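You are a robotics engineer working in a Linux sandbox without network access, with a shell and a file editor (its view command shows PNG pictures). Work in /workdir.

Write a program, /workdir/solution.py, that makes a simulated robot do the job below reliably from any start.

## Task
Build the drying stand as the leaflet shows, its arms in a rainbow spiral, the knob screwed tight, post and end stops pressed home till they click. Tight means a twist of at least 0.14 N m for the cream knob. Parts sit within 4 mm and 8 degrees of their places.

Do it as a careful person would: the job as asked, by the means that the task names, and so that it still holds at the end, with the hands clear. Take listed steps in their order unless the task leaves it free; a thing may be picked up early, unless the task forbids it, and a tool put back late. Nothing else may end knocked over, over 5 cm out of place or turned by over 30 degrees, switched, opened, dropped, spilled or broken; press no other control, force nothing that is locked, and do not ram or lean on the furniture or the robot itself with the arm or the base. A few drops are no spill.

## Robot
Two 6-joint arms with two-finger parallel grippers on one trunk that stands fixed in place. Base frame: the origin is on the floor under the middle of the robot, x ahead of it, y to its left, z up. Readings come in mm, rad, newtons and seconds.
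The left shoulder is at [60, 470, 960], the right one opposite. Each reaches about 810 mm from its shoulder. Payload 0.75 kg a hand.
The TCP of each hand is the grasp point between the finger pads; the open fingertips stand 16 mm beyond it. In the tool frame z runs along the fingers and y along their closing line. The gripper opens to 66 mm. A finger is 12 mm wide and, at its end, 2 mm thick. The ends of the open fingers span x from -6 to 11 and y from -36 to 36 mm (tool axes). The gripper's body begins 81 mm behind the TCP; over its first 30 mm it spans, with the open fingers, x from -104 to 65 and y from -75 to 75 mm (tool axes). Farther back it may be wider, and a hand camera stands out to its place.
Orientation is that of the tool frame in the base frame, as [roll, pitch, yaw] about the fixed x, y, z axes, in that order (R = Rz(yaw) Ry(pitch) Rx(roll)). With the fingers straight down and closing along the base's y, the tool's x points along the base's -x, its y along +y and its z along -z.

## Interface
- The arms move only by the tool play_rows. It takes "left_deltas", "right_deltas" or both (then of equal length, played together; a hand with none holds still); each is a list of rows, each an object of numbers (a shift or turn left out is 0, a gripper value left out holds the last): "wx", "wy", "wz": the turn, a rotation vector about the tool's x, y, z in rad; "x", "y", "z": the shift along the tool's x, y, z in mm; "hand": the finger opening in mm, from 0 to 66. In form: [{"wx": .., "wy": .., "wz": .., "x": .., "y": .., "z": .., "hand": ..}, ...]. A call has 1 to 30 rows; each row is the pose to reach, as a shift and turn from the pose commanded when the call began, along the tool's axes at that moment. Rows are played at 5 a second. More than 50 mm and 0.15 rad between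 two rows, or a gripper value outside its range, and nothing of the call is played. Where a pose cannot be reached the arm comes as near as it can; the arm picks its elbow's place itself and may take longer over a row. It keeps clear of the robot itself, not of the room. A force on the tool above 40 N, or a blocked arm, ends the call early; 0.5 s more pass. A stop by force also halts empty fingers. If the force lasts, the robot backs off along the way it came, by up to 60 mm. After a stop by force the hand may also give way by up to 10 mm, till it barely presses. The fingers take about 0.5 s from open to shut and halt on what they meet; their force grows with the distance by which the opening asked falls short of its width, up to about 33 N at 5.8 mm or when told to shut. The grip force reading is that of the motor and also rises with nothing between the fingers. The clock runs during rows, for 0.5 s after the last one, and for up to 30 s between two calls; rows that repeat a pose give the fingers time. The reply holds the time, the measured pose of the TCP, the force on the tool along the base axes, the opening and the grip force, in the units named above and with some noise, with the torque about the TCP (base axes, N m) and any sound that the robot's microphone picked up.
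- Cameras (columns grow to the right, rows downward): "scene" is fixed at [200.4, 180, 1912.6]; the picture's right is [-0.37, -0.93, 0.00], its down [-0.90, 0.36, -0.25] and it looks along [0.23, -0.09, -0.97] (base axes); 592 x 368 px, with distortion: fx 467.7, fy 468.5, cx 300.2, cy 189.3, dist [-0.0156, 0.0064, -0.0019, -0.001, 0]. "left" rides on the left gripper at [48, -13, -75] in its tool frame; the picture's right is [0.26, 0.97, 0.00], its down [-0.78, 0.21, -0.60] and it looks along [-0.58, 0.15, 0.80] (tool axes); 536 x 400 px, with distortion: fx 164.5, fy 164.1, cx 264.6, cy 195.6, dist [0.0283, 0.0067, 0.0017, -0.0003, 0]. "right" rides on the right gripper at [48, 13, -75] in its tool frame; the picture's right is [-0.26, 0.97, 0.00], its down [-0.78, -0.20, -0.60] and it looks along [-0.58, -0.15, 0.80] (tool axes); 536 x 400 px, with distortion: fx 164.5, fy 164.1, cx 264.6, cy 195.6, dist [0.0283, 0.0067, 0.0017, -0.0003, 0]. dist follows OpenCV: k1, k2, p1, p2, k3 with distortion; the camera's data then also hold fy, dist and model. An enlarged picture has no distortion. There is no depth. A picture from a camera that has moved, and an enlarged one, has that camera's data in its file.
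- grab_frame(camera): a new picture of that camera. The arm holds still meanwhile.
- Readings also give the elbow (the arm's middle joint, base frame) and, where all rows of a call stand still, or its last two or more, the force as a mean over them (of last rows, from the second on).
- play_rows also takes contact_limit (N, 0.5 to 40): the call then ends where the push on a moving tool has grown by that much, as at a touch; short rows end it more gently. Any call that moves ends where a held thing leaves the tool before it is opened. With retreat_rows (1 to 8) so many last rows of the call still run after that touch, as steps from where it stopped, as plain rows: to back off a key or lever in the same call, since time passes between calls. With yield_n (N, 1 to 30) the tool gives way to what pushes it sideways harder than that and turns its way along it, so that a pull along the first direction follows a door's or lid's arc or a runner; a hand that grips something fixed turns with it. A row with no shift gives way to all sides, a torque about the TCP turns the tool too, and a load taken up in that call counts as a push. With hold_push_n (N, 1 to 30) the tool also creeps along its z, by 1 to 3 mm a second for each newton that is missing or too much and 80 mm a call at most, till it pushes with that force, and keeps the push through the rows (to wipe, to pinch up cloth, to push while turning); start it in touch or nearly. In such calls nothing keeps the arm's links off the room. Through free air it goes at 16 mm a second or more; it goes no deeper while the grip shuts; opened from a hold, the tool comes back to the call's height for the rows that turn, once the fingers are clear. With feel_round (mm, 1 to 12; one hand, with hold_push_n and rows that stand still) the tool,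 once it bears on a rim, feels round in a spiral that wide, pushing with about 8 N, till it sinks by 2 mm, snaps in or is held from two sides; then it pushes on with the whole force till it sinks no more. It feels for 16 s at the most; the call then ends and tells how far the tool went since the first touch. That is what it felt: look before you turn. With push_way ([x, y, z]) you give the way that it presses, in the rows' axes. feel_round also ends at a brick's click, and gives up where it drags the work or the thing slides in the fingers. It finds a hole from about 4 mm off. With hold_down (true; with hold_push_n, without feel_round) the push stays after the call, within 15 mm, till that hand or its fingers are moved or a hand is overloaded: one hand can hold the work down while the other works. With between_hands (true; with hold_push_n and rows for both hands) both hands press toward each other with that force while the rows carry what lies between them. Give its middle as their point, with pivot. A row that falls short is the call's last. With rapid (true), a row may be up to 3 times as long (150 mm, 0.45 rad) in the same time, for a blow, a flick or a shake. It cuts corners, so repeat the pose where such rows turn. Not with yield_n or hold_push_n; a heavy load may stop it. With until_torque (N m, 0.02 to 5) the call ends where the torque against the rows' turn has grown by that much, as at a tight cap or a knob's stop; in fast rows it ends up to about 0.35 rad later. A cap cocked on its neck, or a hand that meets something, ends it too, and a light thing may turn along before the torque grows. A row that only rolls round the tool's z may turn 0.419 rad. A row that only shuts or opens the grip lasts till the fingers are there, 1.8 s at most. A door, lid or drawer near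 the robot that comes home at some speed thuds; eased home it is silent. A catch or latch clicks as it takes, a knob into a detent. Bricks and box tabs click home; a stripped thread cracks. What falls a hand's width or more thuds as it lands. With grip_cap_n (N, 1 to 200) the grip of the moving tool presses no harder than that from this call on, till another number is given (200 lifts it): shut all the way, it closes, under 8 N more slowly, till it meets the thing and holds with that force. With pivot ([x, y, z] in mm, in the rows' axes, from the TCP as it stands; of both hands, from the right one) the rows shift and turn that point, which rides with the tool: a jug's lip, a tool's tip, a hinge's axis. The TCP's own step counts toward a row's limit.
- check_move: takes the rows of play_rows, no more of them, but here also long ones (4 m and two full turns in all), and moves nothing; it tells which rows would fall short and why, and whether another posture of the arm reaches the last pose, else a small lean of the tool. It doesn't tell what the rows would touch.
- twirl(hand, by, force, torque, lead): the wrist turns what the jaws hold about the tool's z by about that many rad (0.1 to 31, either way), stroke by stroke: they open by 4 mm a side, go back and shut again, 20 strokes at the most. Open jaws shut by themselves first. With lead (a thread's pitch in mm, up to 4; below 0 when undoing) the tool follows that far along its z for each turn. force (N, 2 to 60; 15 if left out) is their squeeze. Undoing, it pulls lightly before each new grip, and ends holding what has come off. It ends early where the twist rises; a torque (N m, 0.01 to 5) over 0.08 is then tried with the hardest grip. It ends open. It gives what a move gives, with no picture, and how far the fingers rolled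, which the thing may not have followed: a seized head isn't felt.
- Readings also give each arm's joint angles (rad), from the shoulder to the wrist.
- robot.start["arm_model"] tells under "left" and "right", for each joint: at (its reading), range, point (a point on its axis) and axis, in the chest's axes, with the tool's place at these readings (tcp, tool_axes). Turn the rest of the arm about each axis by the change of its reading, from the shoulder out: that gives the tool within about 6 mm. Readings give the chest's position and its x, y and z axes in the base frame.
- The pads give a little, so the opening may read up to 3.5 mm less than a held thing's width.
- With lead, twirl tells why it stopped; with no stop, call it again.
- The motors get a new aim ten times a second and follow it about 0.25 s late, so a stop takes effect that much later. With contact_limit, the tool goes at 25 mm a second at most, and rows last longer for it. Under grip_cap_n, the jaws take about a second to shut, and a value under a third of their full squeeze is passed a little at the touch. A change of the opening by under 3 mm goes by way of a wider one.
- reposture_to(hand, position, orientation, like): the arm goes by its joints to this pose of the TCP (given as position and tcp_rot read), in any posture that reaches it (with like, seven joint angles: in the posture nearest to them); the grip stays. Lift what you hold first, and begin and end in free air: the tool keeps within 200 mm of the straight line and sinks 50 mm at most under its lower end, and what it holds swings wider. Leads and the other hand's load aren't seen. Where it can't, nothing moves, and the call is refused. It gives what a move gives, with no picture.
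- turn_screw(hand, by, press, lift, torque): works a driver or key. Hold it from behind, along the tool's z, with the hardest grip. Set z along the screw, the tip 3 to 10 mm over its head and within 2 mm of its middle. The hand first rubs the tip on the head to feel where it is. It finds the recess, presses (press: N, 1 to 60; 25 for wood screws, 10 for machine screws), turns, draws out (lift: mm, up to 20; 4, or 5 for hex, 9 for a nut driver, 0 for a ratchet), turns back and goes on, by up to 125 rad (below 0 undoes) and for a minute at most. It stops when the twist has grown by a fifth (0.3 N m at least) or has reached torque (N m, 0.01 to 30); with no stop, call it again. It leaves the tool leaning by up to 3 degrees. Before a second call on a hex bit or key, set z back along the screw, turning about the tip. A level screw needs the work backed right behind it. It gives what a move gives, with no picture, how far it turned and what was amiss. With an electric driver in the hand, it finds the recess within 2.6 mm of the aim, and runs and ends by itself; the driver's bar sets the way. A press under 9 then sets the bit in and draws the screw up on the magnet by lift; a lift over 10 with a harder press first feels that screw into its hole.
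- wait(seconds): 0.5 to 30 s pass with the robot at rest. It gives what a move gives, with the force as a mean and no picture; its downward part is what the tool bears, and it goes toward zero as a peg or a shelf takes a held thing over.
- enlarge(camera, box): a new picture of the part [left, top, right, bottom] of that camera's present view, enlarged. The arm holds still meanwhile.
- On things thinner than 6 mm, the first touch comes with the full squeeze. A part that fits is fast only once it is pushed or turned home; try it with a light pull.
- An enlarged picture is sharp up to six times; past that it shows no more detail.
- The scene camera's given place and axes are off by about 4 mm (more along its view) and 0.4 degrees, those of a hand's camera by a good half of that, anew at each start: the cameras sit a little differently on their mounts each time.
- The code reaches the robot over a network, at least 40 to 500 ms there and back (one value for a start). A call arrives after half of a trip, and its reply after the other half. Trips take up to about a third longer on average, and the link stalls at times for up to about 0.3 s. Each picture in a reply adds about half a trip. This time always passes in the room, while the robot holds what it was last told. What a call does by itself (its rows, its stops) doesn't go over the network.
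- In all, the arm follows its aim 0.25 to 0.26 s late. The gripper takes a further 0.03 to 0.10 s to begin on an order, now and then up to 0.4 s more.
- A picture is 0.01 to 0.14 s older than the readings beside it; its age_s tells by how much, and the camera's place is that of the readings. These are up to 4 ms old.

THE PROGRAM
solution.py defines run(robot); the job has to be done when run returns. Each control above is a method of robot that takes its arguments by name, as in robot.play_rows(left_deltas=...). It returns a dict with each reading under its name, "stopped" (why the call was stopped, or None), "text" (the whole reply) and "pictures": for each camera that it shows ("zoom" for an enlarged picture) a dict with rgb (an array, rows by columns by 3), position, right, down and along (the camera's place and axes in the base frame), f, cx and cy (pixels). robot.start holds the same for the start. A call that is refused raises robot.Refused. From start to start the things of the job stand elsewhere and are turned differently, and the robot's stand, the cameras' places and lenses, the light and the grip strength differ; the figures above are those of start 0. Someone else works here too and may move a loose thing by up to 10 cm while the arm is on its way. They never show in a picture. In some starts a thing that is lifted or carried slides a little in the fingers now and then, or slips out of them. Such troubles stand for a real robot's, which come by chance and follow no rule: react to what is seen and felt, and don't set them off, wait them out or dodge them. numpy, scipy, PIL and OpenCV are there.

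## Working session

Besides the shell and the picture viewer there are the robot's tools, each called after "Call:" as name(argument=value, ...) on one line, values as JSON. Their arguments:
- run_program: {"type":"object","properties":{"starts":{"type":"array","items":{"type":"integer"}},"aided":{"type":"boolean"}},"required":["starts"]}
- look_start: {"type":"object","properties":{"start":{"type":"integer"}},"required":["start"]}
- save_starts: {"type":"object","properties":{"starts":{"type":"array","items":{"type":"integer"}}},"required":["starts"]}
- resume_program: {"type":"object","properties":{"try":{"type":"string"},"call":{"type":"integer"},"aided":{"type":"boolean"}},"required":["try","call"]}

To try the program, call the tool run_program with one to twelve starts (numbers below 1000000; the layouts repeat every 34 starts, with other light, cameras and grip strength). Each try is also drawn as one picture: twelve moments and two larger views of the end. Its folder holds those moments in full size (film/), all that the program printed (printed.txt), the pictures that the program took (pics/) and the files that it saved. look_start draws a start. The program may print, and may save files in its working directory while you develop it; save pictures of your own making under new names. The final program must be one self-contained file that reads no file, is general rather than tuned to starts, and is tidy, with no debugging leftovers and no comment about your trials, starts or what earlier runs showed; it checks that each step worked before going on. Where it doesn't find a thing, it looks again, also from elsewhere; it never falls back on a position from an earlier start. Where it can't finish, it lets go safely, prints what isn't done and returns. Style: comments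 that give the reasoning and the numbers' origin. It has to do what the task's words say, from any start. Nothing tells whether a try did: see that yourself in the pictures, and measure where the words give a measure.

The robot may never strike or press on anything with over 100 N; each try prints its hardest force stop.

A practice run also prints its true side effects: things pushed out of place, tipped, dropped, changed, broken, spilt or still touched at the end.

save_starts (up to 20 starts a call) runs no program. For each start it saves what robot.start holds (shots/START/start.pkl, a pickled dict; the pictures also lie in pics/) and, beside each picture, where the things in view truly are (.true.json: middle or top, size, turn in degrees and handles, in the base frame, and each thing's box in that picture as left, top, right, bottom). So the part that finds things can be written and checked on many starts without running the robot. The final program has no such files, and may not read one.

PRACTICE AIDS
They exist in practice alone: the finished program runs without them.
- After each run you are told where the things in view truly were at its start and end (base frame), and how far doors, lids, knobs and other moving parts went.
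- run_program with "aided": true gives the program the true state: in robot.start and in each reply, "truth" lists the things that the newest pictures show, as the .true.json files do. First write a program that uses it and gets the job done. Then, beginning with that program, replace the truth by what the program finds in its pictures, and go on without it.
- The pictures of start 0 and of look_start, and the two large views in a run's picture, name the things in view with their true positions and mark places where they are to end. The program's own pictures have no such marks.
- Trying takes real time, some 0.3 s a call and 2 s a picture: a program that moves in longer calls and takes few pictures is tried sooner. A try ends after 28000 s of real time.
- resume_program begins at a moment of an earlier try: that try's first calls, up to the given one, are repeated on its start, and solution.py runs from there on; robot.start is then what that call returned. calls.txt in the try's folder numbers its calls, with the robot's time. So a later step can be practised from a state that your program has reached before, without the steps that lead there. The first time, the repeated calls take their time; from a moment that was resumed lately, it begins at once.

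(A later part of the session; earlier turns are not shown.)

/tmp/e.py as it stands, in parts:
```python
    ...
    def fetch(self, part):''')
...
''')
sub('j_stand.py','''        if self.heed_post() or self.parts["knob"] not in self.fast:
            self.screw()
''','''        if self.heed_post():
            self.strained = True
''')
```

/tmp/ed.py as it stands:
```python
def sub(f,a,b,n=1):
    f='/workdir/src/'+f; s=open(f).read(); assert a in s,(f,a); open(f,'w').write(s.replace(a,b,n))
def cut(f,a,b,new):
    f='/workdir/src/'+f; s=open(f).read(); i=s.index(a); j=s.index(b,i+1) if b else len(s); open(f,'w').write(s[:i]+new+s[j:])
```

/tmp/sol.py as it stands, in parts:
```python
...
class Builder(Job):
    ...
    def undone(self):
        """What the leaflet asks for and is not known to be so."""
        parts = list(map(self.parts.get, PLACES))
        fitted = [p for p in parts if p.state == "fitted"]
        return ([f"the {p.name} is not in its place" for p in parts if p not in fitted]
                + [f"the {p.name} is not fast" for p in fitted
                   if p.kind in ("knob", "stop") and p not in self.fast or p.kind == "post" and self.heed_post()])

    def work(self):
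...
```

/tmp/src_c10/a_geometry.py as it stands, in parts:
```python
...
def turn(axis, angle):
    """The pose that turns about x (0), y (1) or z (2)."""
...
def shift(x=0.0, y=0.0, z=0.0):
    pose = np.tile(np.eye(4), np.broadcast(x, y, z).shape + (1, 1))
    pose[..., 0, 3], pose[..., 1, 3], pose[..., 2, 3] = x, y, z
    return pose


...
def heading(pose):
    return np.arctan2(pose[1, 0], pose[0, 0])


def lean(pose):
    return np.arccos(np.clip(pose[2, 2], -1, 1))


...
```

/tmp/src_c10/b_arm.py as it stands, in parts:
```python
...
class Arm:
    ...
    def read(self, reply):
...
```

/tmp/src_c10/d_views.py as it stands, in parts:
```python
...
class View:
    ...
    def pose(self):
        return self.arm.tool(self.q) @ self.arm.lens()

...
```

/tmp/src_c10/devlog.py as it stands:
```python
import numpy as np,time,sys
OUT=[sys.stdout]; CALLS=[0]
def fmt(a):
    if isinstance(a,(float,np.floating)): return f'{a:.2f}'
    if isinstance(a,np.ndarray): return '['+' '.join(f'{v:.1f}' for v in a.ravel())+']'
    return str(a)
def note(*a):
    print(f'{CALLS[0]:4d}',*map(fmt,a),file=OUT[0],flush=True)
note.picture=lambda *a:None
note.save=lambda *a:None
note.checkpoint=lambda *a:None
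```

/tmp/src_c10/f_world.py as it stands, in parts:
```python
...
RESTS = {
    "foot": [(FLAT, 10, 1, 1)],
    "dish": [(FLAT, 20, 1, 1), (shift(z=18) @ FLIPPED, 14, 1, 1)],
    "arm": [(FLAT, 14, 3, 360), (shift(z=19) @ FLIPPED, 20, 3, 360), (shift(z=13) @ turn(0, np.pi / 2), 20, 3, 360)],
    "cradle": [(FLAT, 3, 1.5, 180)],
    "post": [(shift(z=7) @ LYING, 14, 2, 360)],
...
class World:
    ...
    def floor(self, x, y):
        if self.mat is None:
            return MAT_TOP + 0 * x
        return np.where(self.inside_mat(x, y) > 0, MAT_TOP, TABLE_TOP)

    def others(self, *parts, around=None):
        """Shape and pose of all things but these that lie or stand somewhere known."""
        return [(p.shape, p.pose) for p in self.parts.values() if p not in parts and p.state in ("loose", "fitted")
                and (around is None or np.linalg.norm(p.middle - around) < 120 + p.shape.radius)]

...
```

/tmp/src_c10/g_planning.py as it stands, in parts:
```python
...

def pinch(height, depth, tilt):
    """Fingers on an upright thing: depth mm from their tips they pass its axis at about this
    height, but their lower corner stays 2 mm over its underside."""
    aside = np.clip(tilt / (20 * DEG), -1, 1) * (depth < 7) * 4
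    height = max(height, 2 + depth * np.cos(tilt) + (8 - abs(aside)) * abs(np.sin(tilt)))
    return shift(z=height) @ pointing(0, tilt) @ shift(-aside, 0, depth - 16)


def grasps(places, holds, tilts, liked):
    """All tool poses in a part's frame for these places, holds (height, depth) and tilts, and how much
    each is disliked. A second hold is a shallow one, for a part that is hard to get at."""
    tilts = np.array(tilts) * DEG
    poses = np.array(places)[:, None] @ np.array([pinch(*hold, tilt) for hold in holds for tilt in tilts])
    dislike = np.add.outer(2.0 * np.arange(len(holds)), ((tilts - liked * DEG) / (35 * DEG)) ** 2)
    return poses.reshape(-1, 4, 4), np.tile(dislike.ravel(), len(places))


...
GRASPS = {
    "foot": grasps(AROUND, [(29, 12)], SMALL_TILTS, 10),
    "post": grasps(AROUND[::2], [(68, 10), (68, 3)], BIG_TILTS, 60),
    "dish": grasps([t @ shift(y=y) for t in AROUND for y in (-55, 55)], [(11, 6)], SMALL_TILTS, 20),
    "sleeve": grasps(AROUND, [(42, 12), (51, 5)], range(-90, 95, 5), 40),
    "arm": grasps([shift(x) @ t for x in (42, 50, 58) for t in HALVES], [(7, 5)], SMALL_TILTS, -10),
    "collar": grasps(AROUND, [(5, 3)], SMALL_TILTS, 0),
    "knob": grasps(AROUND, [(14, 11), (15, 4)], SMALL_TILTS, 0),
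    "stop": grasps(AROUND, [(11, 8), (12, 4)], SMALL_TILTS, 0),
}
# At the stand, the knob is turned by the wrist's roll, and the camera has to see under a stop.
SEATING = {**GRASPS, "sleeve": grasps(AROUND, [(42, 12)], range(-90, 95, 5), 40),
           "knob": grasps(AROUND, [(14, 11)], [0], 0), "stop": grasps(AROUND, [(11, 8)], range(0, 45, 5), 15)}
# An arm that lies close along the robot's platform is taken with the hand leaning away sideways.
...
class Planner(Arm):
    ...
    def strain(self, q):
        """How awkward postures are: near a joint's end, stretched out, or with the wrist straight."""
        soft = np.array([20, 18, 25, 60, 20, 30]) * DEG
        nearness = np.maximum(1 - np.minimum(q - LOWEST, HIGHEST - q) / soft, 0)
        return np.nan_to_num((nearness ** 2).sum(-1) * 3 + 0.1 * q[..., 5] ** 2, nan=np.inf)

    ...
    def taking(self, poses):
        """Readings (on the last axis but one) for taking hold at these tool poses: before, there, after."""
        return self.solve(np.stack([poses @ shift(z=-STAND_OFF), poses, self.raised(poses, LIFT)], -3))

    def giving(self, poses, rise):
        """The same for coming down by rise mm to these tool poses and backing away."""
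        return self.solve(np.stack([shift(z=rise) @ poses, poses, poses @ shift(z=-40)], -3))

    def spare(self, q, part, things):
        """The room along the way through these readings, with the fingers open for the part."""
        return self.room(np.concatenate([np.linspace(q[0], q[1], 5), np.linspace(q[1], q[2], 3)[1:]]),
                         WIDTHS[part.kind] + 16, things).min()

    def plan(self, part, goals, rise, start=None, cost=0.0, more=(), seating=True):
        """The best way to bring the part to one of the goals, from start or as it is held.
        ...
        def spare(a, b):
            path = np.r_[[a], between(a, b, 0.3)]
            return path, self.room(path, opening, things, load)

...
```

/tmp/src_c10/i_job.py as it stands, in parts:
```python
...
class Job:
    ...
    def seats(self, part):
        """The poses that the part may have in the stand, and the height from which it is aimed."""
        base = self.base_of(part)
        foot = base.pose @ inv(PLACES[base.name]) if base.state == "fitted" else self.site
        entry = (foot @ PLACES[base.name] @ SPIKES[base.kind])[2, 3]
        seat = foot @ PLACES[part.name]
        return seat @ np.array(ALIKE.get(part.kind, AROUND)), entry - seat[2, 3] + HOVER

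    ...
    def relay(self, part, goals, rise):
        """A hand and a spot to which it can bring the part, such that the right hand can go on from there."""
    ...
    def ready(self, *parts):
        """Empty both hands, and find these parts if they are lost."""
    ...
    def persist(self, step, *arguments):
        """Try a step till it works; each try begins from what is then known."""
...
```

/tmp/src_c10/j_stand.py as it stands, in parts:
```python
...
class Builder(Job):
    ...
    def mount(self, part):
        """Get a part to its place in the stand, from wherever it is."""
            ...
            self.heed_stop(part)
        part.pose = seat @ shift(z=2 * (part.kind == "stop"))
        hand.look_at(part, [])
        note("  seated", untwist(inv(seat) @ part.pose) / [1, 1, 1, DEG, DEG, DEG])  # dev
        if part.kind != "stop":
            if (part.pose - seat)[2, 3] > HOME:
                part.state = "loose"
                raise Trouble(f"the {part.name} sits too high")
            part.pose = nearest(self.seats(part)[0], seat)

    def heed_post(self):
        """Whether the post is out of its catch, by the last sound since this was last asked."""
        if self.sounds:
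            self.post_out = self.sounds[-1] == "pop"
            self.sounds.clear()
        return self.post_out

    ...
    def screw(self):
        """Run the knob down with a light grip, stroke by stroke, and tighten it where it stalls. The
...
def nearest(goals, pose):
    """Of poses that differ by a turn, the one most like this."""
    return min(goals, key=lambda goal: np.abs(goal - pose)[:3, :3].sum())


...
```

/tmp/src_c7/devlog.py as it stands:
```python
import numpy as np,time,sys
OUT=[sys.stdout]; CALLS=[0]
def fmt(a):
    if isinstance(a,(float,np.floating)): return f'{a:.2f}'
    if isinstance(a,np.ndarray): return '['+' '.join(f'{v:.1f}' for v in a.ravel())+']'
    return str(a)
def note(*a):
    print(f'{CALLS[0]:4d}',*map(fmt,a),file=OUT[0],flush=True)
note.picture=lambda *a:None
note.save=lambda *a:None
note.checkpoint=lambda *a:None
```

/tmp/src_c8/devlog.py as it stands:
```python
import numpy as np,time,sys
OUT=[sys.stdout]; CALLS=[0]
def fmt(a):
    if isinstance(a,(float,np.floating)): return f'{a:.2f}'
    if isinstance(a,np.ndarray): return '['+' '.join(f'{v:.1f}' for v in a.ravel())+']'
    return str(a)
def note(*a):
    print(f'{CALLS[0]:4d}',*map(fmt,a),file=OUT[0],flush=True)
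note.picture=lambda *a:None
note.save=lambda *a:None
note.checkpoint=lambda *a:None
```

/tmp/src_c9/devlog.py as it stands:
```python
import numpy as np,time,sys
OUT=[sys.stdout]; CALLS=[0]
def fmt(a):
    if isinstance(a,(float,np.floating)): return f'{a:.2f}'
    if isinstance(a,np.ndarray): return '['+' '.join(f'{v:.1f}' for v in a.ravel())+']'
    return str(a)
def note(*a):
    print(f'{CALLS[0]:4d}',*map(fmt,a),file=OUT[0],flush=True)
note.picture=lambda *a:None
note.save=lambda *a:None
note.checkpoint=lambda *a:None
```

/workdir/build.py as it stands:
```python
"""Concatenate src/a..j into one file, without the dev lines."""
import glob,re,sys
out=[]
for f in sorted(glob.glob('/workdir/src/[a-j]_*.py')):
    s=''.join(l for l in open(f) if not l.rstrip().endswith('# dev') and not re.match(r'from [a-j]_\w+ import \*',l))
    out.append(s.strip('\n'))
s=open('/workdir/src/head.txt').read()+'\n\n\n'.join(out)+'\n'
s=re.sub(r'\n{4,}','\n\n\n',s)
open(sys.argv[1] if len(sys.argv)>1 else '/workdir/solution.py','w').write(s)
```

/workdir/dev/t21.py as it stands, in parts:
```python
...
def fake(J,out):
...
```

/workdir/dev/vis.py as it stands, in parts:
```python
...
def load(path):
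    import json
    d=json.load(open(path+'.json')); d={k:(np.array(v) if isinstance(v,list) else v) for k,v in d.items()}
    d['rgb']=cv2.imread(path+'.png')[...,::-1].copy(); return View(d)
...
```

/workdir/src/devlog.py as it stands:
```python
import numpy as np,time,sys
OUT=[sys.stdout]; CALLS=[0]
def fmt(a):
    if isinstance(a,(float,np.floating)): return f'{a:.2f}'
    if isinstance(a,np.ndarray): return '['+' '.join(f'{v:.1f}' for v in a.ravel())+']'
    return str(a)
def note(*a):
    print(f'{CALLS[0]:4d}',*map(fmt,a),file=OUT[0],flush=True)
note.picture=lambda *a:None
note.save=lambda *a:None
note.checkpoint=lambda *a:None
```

```bash
cd /workdir; python3 - <<'E'
s=open('/tmp/e.py').read()
i=s.index("sub('j_stand.py','''        if self.heed_post() or self.parts")
s=s[:i]+r"""
sub('j_stand.py','''        if self.heed_post() or self.parts["knob"] not in self.fast:
            self.screw()
''','')
sub('j_stand.py','''        self.mount(knob)
        stalled, tight, pressed = knob in self.fast, False, False
        self.fast.discard(knob)
''','''        stalled, tight, pressed = knob.state == "fitted", False, False
        self.mount(knob)
''')
sub('j_stand.py','''        if self.sounds:
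            self.post_out''','''        if "pop" in self.sounds:  # the stack has slackened, even if the catch has taken again
            self.fast.discard(self.parts["knob"])
        if self.sounds:
            self.post_out''')
sub('j_stand.py','''                self.persist(self.fit_stop, stop)
''','''                self.persist(self.fit_stop, stop)
        if self.heed_post() or self.parts["knob"] not in self.fast:
            note("STEP knob again")  # dev
            self.persist(self.screw)
''')
"""
open('/tmp/e.py','w').write(s)
E
PYTHONPATH=/tmp python3 /tmp/e.py && sed -n '/def screw/,/def find_stand/p' src/j_stand.py; cat dev/t21.py | head -50
```

```text
    def screw(self):
        """Run the knob down with a light grip, stroke by stroke, and tighten it where it stalls. The
        fingers may slip only briefly: rubbing round a fast knob, they walk the stand over the table."""
        hand, knob, height, most = self.right, self.parts["knob"], np.inf, MOST_TWIST
        stalled, tight, pressed = knob.state == "fitted", False, False
        self.mount(knob)
        if np.linalg.norm(carry(hand.tool(), TIP) - knob.middle) > 15:
            plan = hand.plan(knob, [knob.pose], 0)
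            if not plan:
                raise Trouble("the knob is out of reach")
            self.stand_astray = True
            hand.close_in(knob, plan[1], WIDTHS["knob"] + 19)
        self.stand_astray = True
        for _ in range(40):
            hand.play([np.r_[hand.rest(hand.q)[:5], hand.aim[5]]] * 3, WIDTHS["knob"] + 19, grip_cap_n=200)
            if self.heed_post():
                # Where it came out only as the hand let up, the knob has run on too far.
                stalled = not self.seat_post(0.6 * pressed) and stalled
                tight, pressed, height = False, True, np.inf
                continue
            if tight:
                self.fast.add(knob)
                return hand.glide(hand.tool() @ shift(z=-40), 8)
            self.regrip(-WRIST_END, LIGHT_GRIP)
            if stalled or knob.pose[2, 3] > height - 0.4:  # a stroke brings 1.07 mm
                twist = self.tighten(most)
                pressed = not self.heed_post()
                tight, stalled, height = twist >= TIGHT, twist > 0.05, np.inf
                most += 0.03 * (stalled and pressed and not tight)
            else:
                hand.push(7)
                stalled, height = hand.roll(WRIST_END - hand.q[5], 0.25, until_torque=0.06), knob.pose[2, 3]
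                note("  stroke", stalled, hand.q[5], hand.moment[2], hand.force, hand.opening, self.sounds)  # dev
                self.running += [] if stalled else [hand.moment[2]]
                pressed = False
        raise Trouble("the knob doesn't get tight")

    def find_stand(self):
from tools import *
from i_job import *
def mkjob(s):
    st,log=pickle.load(open(f'/workdir/runs/011_start{s}/survey.pkl','rb'))
    errs,W=pickle.load(open(f'/tmp/world{s}.pkl','rb'))
    J=Job(type('R',(),{'start':st,'Refused':KeyError})); J.world=W; J.parts=W.parts; W.scenery=Scenery(); [W.found(p,p.pose) for p in W.parts.values() if p.state=="loose"]
    for h,e in zip(J.hands,errs): h.world=W; h.errors=e
    return J
def tilt(g,pose):
    T=pose@g; return round(np.arcsin(-T[2,0])/DEG)
import i_job,h_hand
i_job.note=n=lambda *a:None; n.checkpoint=n
def fake(J,out):
    def shift_part(part,hand,plan,spots,costs):
        out.append(f'[{part.name[:3]} {hand.side[0]}{plan[0]:.1f}]'); part.pose=plan[2]
    J.shift_part=shift_part; J.call=lambda h:None
    for h in J.hands:
        h.grab=h.let_go=h.look_at=h.read_socket=lambda *a:None
        def drag(goal,h=h): out.append(f'<{h.side[0]} {goal[0,3]:.0f},{goal[1,3]:.0f}>'); J.parts['foot'].pose=goal
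        h.drag=drag
        def take(part,g): 
            plan=J.right.plan(part,*J.seats(part)); out.append(f'{part.name[:3]}:{plan[0]:.1f}t{tilt(g,plan[2])}')
        h.take=take
if __name__=='__main__':
  for s in (STARTS if len(sys.argv)<2 else map(int,sys.argv[1:])):
    J=mkjob(s); out=[]; t=time.time(); fake(J,out)
    try: J.place_foot()
    except Trouble as e: print(s,out,e); continue
    for name in list(PLACES)[1:]:
        p=J.parts[name]
        try:
            if p.state=='loose': J.fetch(p)
        except Trouble as e: out.append(name+':NONE')
        p.pose,p.state=J.seats(p)[0][0],'fitted'
    print(s,round(time.time()-t),' '.join(out),flush=True)
```

```bash
cd /workdir/dev; export PYTHONPATH=$PYTHONPATH:/workdir/src:/workdir/dev; (timeout 280 python3 t21.py 0 2 5 8 > /tmp/o1.txt 2>&1 &) ; cat > /tmp/t.py <<'E'
import pickle,glob,sys,re
from harness import *
import devlog,t21
# start 19 yellow
job,c=pickle.load(open('/workdir/dev/ck/067_start19_506.pkl','rb'))
y=job.parts['yellow']; print(y.state,y.pose[:3,3],np.degrees(lean(y.pose)),np.degrees(heading(y.pose)))
o=job.parts['orange']; o.state='fitted'; o.pose=job.seats(o)[0][0]; job.right.load=None
print('before',job.right.plan(y,*job.seats(y)) is not None)
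job.ready(y); print(y.pose[:3,3]); p=job.right.plan(y,*job.seats(y)); print('after',p and p[0]); r=job.relay(y,*job.seats(y)); print(r and r[1][0])
# toppled stop
f=sorted(glob.glob('/workdir/dev/ck/067_start5_*.pkl'),key=lambda f:int(f.split('_')[-1][:-4]))
job,c=pickle.load(open([x for x in f if int(x.split('_')[-1][:-4])<900][-1],'rb'))
s=job.right.load; print(s.name); job.right.load=None
out=[]; t21.fake(job,out)
rng=np.random.default_rng(0)
for k in range(8):
    a=rng.uniform(0,6.28); r=rng.uniform(90,220); xy=job.site[:2,3]+r*np.array([np.cos(a),np.sin(a)])
    s.state='loose'; s.pose=shift(*xy,job.world.floor(*xy))@turn(2,rng.uniform(0,6.28))@RESTS['stop'][-1][0]@turn(2,rng.uniform(0,6.28))
    out.clear(); t=time.time()
    try: job.fetch(s)
    except Trouble as e: out.append(str(e))
    print(np.round(xy),round(r),round(np.degrees(np.arctan2(s.pose[1,2],s.pose[0,2]))),out,round(time.time()-t),flush=True)
E
timeout 280 python3 /tmp/t.py; cat /tmp/o1.txt
```

```text
loose [ 568.81 -654.84  730.06] 2.58454021931744 30.363920918831663
before False
[ 568.81 -654.84  730.68]
after None
None
yellow arm's stop
[ 356. -675.] 125 15 ["the yellow arm's stop is out of reach"] 8
[ 518. -773.] 209 -170 ['[yel r8.9]', '[yel r6.8]', '[yel r6.2]', '[yel r6.2]', "the yellow arm's stop is out of reach"] 57
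[ 234. -637.] 212 -170 ['[yel r8.8]', '[yel r6.2]', '[yel r6.2]', '[yel r6.2]', "the yellow arm's stop is out of reach"] 71
[ 496. -654.] 94 -97 ["the yellow arm's stop is out of reach"] 5
[ 542. -702.] 160 108 ["the yellow arm's stop is out of reach"] 18
[ 542. -561.] 106 -119 ["the yellow arm's stop is out of reach"] 12
[ 332. -673.] 140 -1 ["the yellow arm's stop is out of reach"] 6
[ 368. -740.] 175 -170 ['[yel r9.6]', '[yel r6.2]', '[yel r6.2]', '[yel r6.2]', "the yellow arm's stop is out of reach"] 61
0 28 [red r0.9] [yel r1.3] <l 487,-7> <r 477,-127> <r 476,-367> <r 466,-512> [kno r0.5] pos:1.2t55 [dis l0.8] dis:0.6t30 [sle l0.8] sle:1.9t55 red:0.1t-15 [ora l1.9] ora:0.9t-25 yel:0.3t-10 [gre l2.2] gre:1.7t-20 blu:0.4t-15 [pur l2.1] pur:0.7t-10 col:1.2t25 kno:0.0t0 red:0.1t10 ora:0.2t20 yel:0.1t10 gre:1.0t30 blu:0.1t15 pur:0.5t25
2 34 [col r0.2] [red r0.9] [yel r0.8] <r 391,-68> <r 385,-308> <r 458,-501> pos:1.5t55 [dis l0.2] dis:0.6t30 [sle l1.0] sle:2.3t55 red:1.1t-15 [ora l4.7] ora:0.3t-15 yel:0.1t-10 [gre l0.6] gre:0.4t5 blu:0.3t-15 [pur l0.7] pur:0.3t5 col:0.1t-10 kno:0.0t0 red:0.4t20 ora:0.1t10 yel:0.1t15 gre:0.1t5 blu:0.1t10 pur:0.1t5
5 32 [red r0.5] [yel r1.1] <r 428,-125> <r 428,-365> <r 418,-585> pos:1.9t60 [dis l0.4] dis:0.7t30 [sle l1.1] sle:2.6t55 red:0.3t-15 [ora l1.2] ora:0.6t10 yel:0.2t0 [gre l1.2] gre:0.5t5 blu:0.5t-15 [pur l1.3] pur:0.6t-10 col:0.1t5 kno:0.6t0 red:0.1t15 ora:0.2t0 yel:0.1t5 gre:0.1t15 blu:0.3t20 pur:0.1t5
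8 34 [red r0.5] [yel r0.6] <l 381,-75> <r 380,-315> <r 470,-485> pos:1.6t60 [dis l0.3] dis:0.6t30 [sle l0.8] sle:2.1t55 red:0.8t-15 [ora l0.9] ora:0.9t10 yel:0.5t-10 [gre l0.6] gre:0.1t0 blu:0.2t-10 [pur l1.2] pur:0.7t0 [col l3.1] col:0.1t5 kno:0.0t0 red:0.4t20 ora:0.1t10 yel:0.1t15 gre:0.1t5 blu:0.5t10 pur:0.1t5
```

```bash
cd /workdir/dev; export PYTHONPATH=$PYTHONPATH:/workdir/src:/workdir/dev; cat > /tmp/t.py <<'E'
import pickle,glob,sys,re
from harness import *
import devlog,t21
job,c=pickle.load(open('/workdir/dev/ck/067_start19_506.pkl','rb'))
y=job.parts['yellow']; h=job.right
o=job.parts['orange']; o.state='fitted'; o.pose=job.seats(o)[0][0]; job.right.load=None
job.ready(y); print('site',job.site[:3,3],np.degrees(heading(job.site)),[ (n,round(np.degrees(heading(job.parts[n].pose)))) for n in ('red','orange')], 'mat',job.world.mat[:2,3])
holds,dis=GRASPS['arm']; tk=h.taking(y.pose@holds); c=h.strain(tk).max(-1); able=np.nonzero(np.isfinite(c))[0]; print(len(able))
for k in able[np.argsort(c[able]+dis[able])][:8]:
    print(k,round(c[k],1),round(h.spare(tk[k],y,[]),1),[(p.name,round(h.spare(tk[k],y,[(p.shape,p.pose)]),1)) for p in job.parts.values() if p is not y and p.pose is not None and h.spare(tk[k],y,[(p.shape,p.pose)])<h.spare(tk[k],y,[])])
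print('best',max(h.spare(tk[k],y,job.world.others(y)) for k in able))
f=sorted(glob.glob('/workdir/dev/ck/067_start5_*.pkl'),key=lambda f:int(f.split('_')[-1][:-4]))
job,c=pickle.load(open([x for x in f if int(x.split('_')[-1][:-4])<900][-1],'rb'))
s=job.right.load; job.right.load=None; h=job.right
for s in (s,job.parts['knob']):
  for r in (350,430,520,600):
    xy=SHOULDER['right'][:2]+r*np.array([np.cos(.9),np.sin(.9)]); row=[]
    for a in range(0,360,30):
        s.state='loose'; s.pose=shift(*xy,job.world.floor(*xy))@turn(2,.9+a*DEG)@RESTS[s.kind][-1][0]
        holds,dis=GRASPS[s.kind]; tk=h.taking(s.pose@holds); c=h.strain(tk).max(-1)+dis; c[np.abs(holds[:,2,2])<.6]=np.inf
        ok=[(c[k],k) for k in np.nonzero(np.isfinite(c))[0] if h.spare(tk[k],s,[])>-1]
        goals=shift(*SHOULDER['right'][:2]+500*np.array([np.cos(.9),np.sin(.9)]),MAT_TOP)@AROUND[::2]
        best=np.inf
        for cc,k in ok:
            g=h.giving(goals@holds[k],LIFT); cg=h.strain(g).max(-1)
            for j in np.nonzero(np.isfinite(cg))[0]:
                if h.spare(g[j],s,[])>-1: best=min(best,cc+cg[j])
        row.append(f'{len(ok)}/{best:.1f}')
    print(s.kind,r,row,flush=True)
E
timeout 280 python3 /tmp/t.py
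```

```text
site [ 467.07 -562.97  729.65] 38.626382751097786 [('red', -81), ('orange', -21)] mat [508.39  34.51]
100
11 0.2 2.6 [('orange', np.float64(-12.7))]
12 0.1 2.6 [('orange', np.float64(-12.4))]
28 0.4 2.7 [('red', np.float64(-9.3)), ('orange', np.float64(-12.1))]
70 0.5 2.9 [('red', np.float64(-10.5)), ('orange', np.float64(-12.0))]
27 0.4 2.8 [('red', np.float64(-12.6)), ('orange', np.float64(-10.7))]
69 0.4 2.9 [('red', np.float64(-13.4)), ('orange', np.float64(-12.0))]
111 0.4 3.1 [('red', np.float64(-10.9)), ('orange', np.float64(-12.4))]
54 0.2 2.7 [('orange', np.float64(-12.9))]
best -7.8655847591180645
stop 350 ['0/inf', '2/2.5', '0/inf', '0/inf', '0/inf', '0/inf', '0/inf', '0/inf', '2/2.6', '0/inf', '0/inf', '0/inf']
stop 430 ['0/inf', '0/inf', '0/inf', '0/inf', '0/inf', '0/inf', '0/inf', '0/inf', '0/inf', '0/inf', '0/inf', '0/inf']
stop 520 ['0/inf', '0/inf', '0/inf', '0/inf', '0/inf', '0/inf', '0/inf', '0/inf', '0/inf', '0/inf', '0/inf', '0/inf']
stop 600 ['0/inf', '0/inf', '0/inf', '0/inf', '0/inf', '0/inf', '0/inf', '0/inf', '0/inf', '0/inf', '0/inf', '0/inf']
knob 350 ['6/2.6', '14/2.3', '0/inf', '0/inf', '0/inf', '0/inf', '0/inf', '0/inf', '15/2.2', '13/2.2', '12/2.2', '4/2.3']
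knob 430 ['0/inf', '0/inf', '10/2.7', '1/inf', '0/inf', '0/inf', '0/inf', '10/2.4', '12/2.2', '12/1.9', '10/2.7', '0/inf']
knob 520 ['0/inf', '0/inf', '0/inf', '10/3.0', '8/1.7', '7/2.4', '0/inf', '12/2.5', '12/1.7', '12/3.0', '0/inf', '0/inf']
knob 600 ['0/inf', '0/inf', '0/inf', '0/inf', '12/2.5', '12/1.7', '0/inf', '12/1.8', '12/2.5', '0/inf', '0/inf', '0/inf']
```

```bash
cd /workdir; cat > /tmp/e.py <<'E'
from ed import *
cut('g_planning.py','def pinch(height, depth, tilt):','''    height = max(height''','''def pinch(height, depth, aside, tilt):
    """Fingers on an upright thing: depth mm from their tips they pass its axis at about this height,
    but their lower corner stays 2 mm over its underside. Tilted, they may be set aside, away from the floor."""
    aside *= np.clip(tilt / (20 * DEG), -1, 1)
''')
sub('g_planning.py','''holds (height, depth) and tilts, and how much
    each is disliked. A second hold is a shallow one, for a part that is hard to get at."""''','''holds (height, depth, aside) and tilts, and how
    much each is disliked. Further holds are shallow ones, for a part that is hard to get at."""''')
for a,b in [('[(7, 5)]','[(7, 5, 4)]'),('[(29, 12)]','[(29, 12, 0)]'),('[(68, 10), (68, 3)]','[(68, 10, 0), (68, 3, 4)]'),('[(11, 6)]','[(11, 6, 4)]'),
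  ('[(42, 12), (51, 5)]','[(42, 12, 0), (51, 5, 4)]'),('[(5, 3)]','[(5, 3, 4)]'),('[(14, 11), (15, 4)]','[(14, 11, 0), (15, 4, 4)]'),
  ('[(11, 8), (12, 4)]','[(11, 8, 0), (12, 4, 4), (12, 3, 0)]'),('[(42, 12)]','[(42, 12, 0)]'),('[(14, 11)]','[(14, 11, 0)]'),('[(11, 8)]','[(11, 8, 0)]')]:
    sub('g_planning.py',a,b,9)
sub('i_job.py','''        with its top towards the right shoulder, at an easy reach."""''','''        at an easy reach with its top towards the right shoulder, but 55 degrees off, for the wrist's sake."""''')
sub('i_job.py','turn(2, np.arctan2(y, x)) @ shift','turn(2, np.arctan2(y, x) + 55 * DEG) @ shift')
sub('i_job.py','np.hypot(x, y) - 560','np.hypot(x, y) - 540')
sub('j_stand.py','''            part.pose = nearest(self.seats(part)[0], seat)
''','''            part.pose = self.seats(part)[0][0]
''')
E
PYTHONPATH=/tmp python3 /tmp/e.py; cd dev; export PYTHONPATH=$PYTHONPATH:/workdir/src:/workdir/dev; cat > /tmp/t.py <<'E'
import pickle,glob,sys,re
from harness import *
import devlog,t21
f=sorted(glob.glob('/workdir/dev/ck/067_start5_*.pkl'),key=lambda f:int(f.split('_')[-1][:-4]))
job,c=pickle.load(open([x for x in f if int(x.split('_')[-1][:-4])<900][-1],'rb'))
s=job.right.load; print(s.name); job.right.load=None
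out=[]; t21.fake(job,out)
rng=np.random.default_rng(int(sys.argv[1]))
for k in range(5):
    a=rng.uniform(0,6.28); r=rng.uniform(150,260); xy=job.site[:2,3]+r*np.array([np.cos(a),np.sin(a)])
    s.state='loose'; s.pose=shift(*xy,job.world.floor(*xy))@turn(2,rng.uniform(0,6.28))@RESTS['stop'][-1][0]@turn(2,rng.uniform(0,6.28))
    out.clear(); t=time.time()
    try: job.fetch(s)
    except Trouble as e: out.append(str(e))
    print(np.round(xy),round(r),out,round(time.time()-t),flush=True)
E
(timeout 200 python3 /tmp/t.py 1 > /tmp/o1.txt &); timeout 200 python3 /tmp/t.py 0; cat /tmp/o1.txt
```

```text
yellow arm's stop
[ 320. -716.] 180 ['[yel r8.7]', '[yel r7.0]', '[yel r6.3]', 'yel:0.1t5'] 72
[ 534. -811.] 250 ['[yel r8.5]', 'yel:0.1t5'] 5
[ 194. -648.] 253 ['[yel r6.6]', 'yel:0.1t5'] 7
[ 533. -700.] 154 ['[yel r7.6]', '[yel r6.3]', 'yel:0.1t5'] 22
[ 574. -739.] 210 ['[yel r8.9]', '[yel r7.0]', '[yel r6.3]', 'yel:0.1t5'] 80
yellow arm's stop
[ 183. -599.] 255 ["the yellow arm's stop is out of reach"] 24
[ 363. -398.] 197 ['[yel r10.4]', '[yel r7.0]', '[yel r6.3]', 'yel:0.1t5'] 70
[ 292. -627.] 153 ['[yel r9.4]', 'yel:0.1t5'] 12
[ 324. -372.] 237 ['[yel r6.6]', 'yel:0.1t5'] 12
[ 567. -435.] 194 ['[yel r8.1]', '[yel r6.3]', 'yel:0.1t5'] 30
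```

```bash
cd /workdir; cat > dev/script.py <<'E'
from harness import *
FROM='068'
def script(job):
    LIMIT[0]=4200
    job.work(); note('UNDONE',job.undone())
E
rm -f dev/ck/058_* ; python3 build.py /tmp/sol.py && python3 -c "import ast;ast.parse(open('/tmp/sol.py').read())"; cat solution.py; df -h /workdir | tail -1
```

```text
import sys
sys.path[:0]=['/workdir/src','/workdir/dev']
from harness import run
/dev/vda        252G  5.9G   76G   8% /
```

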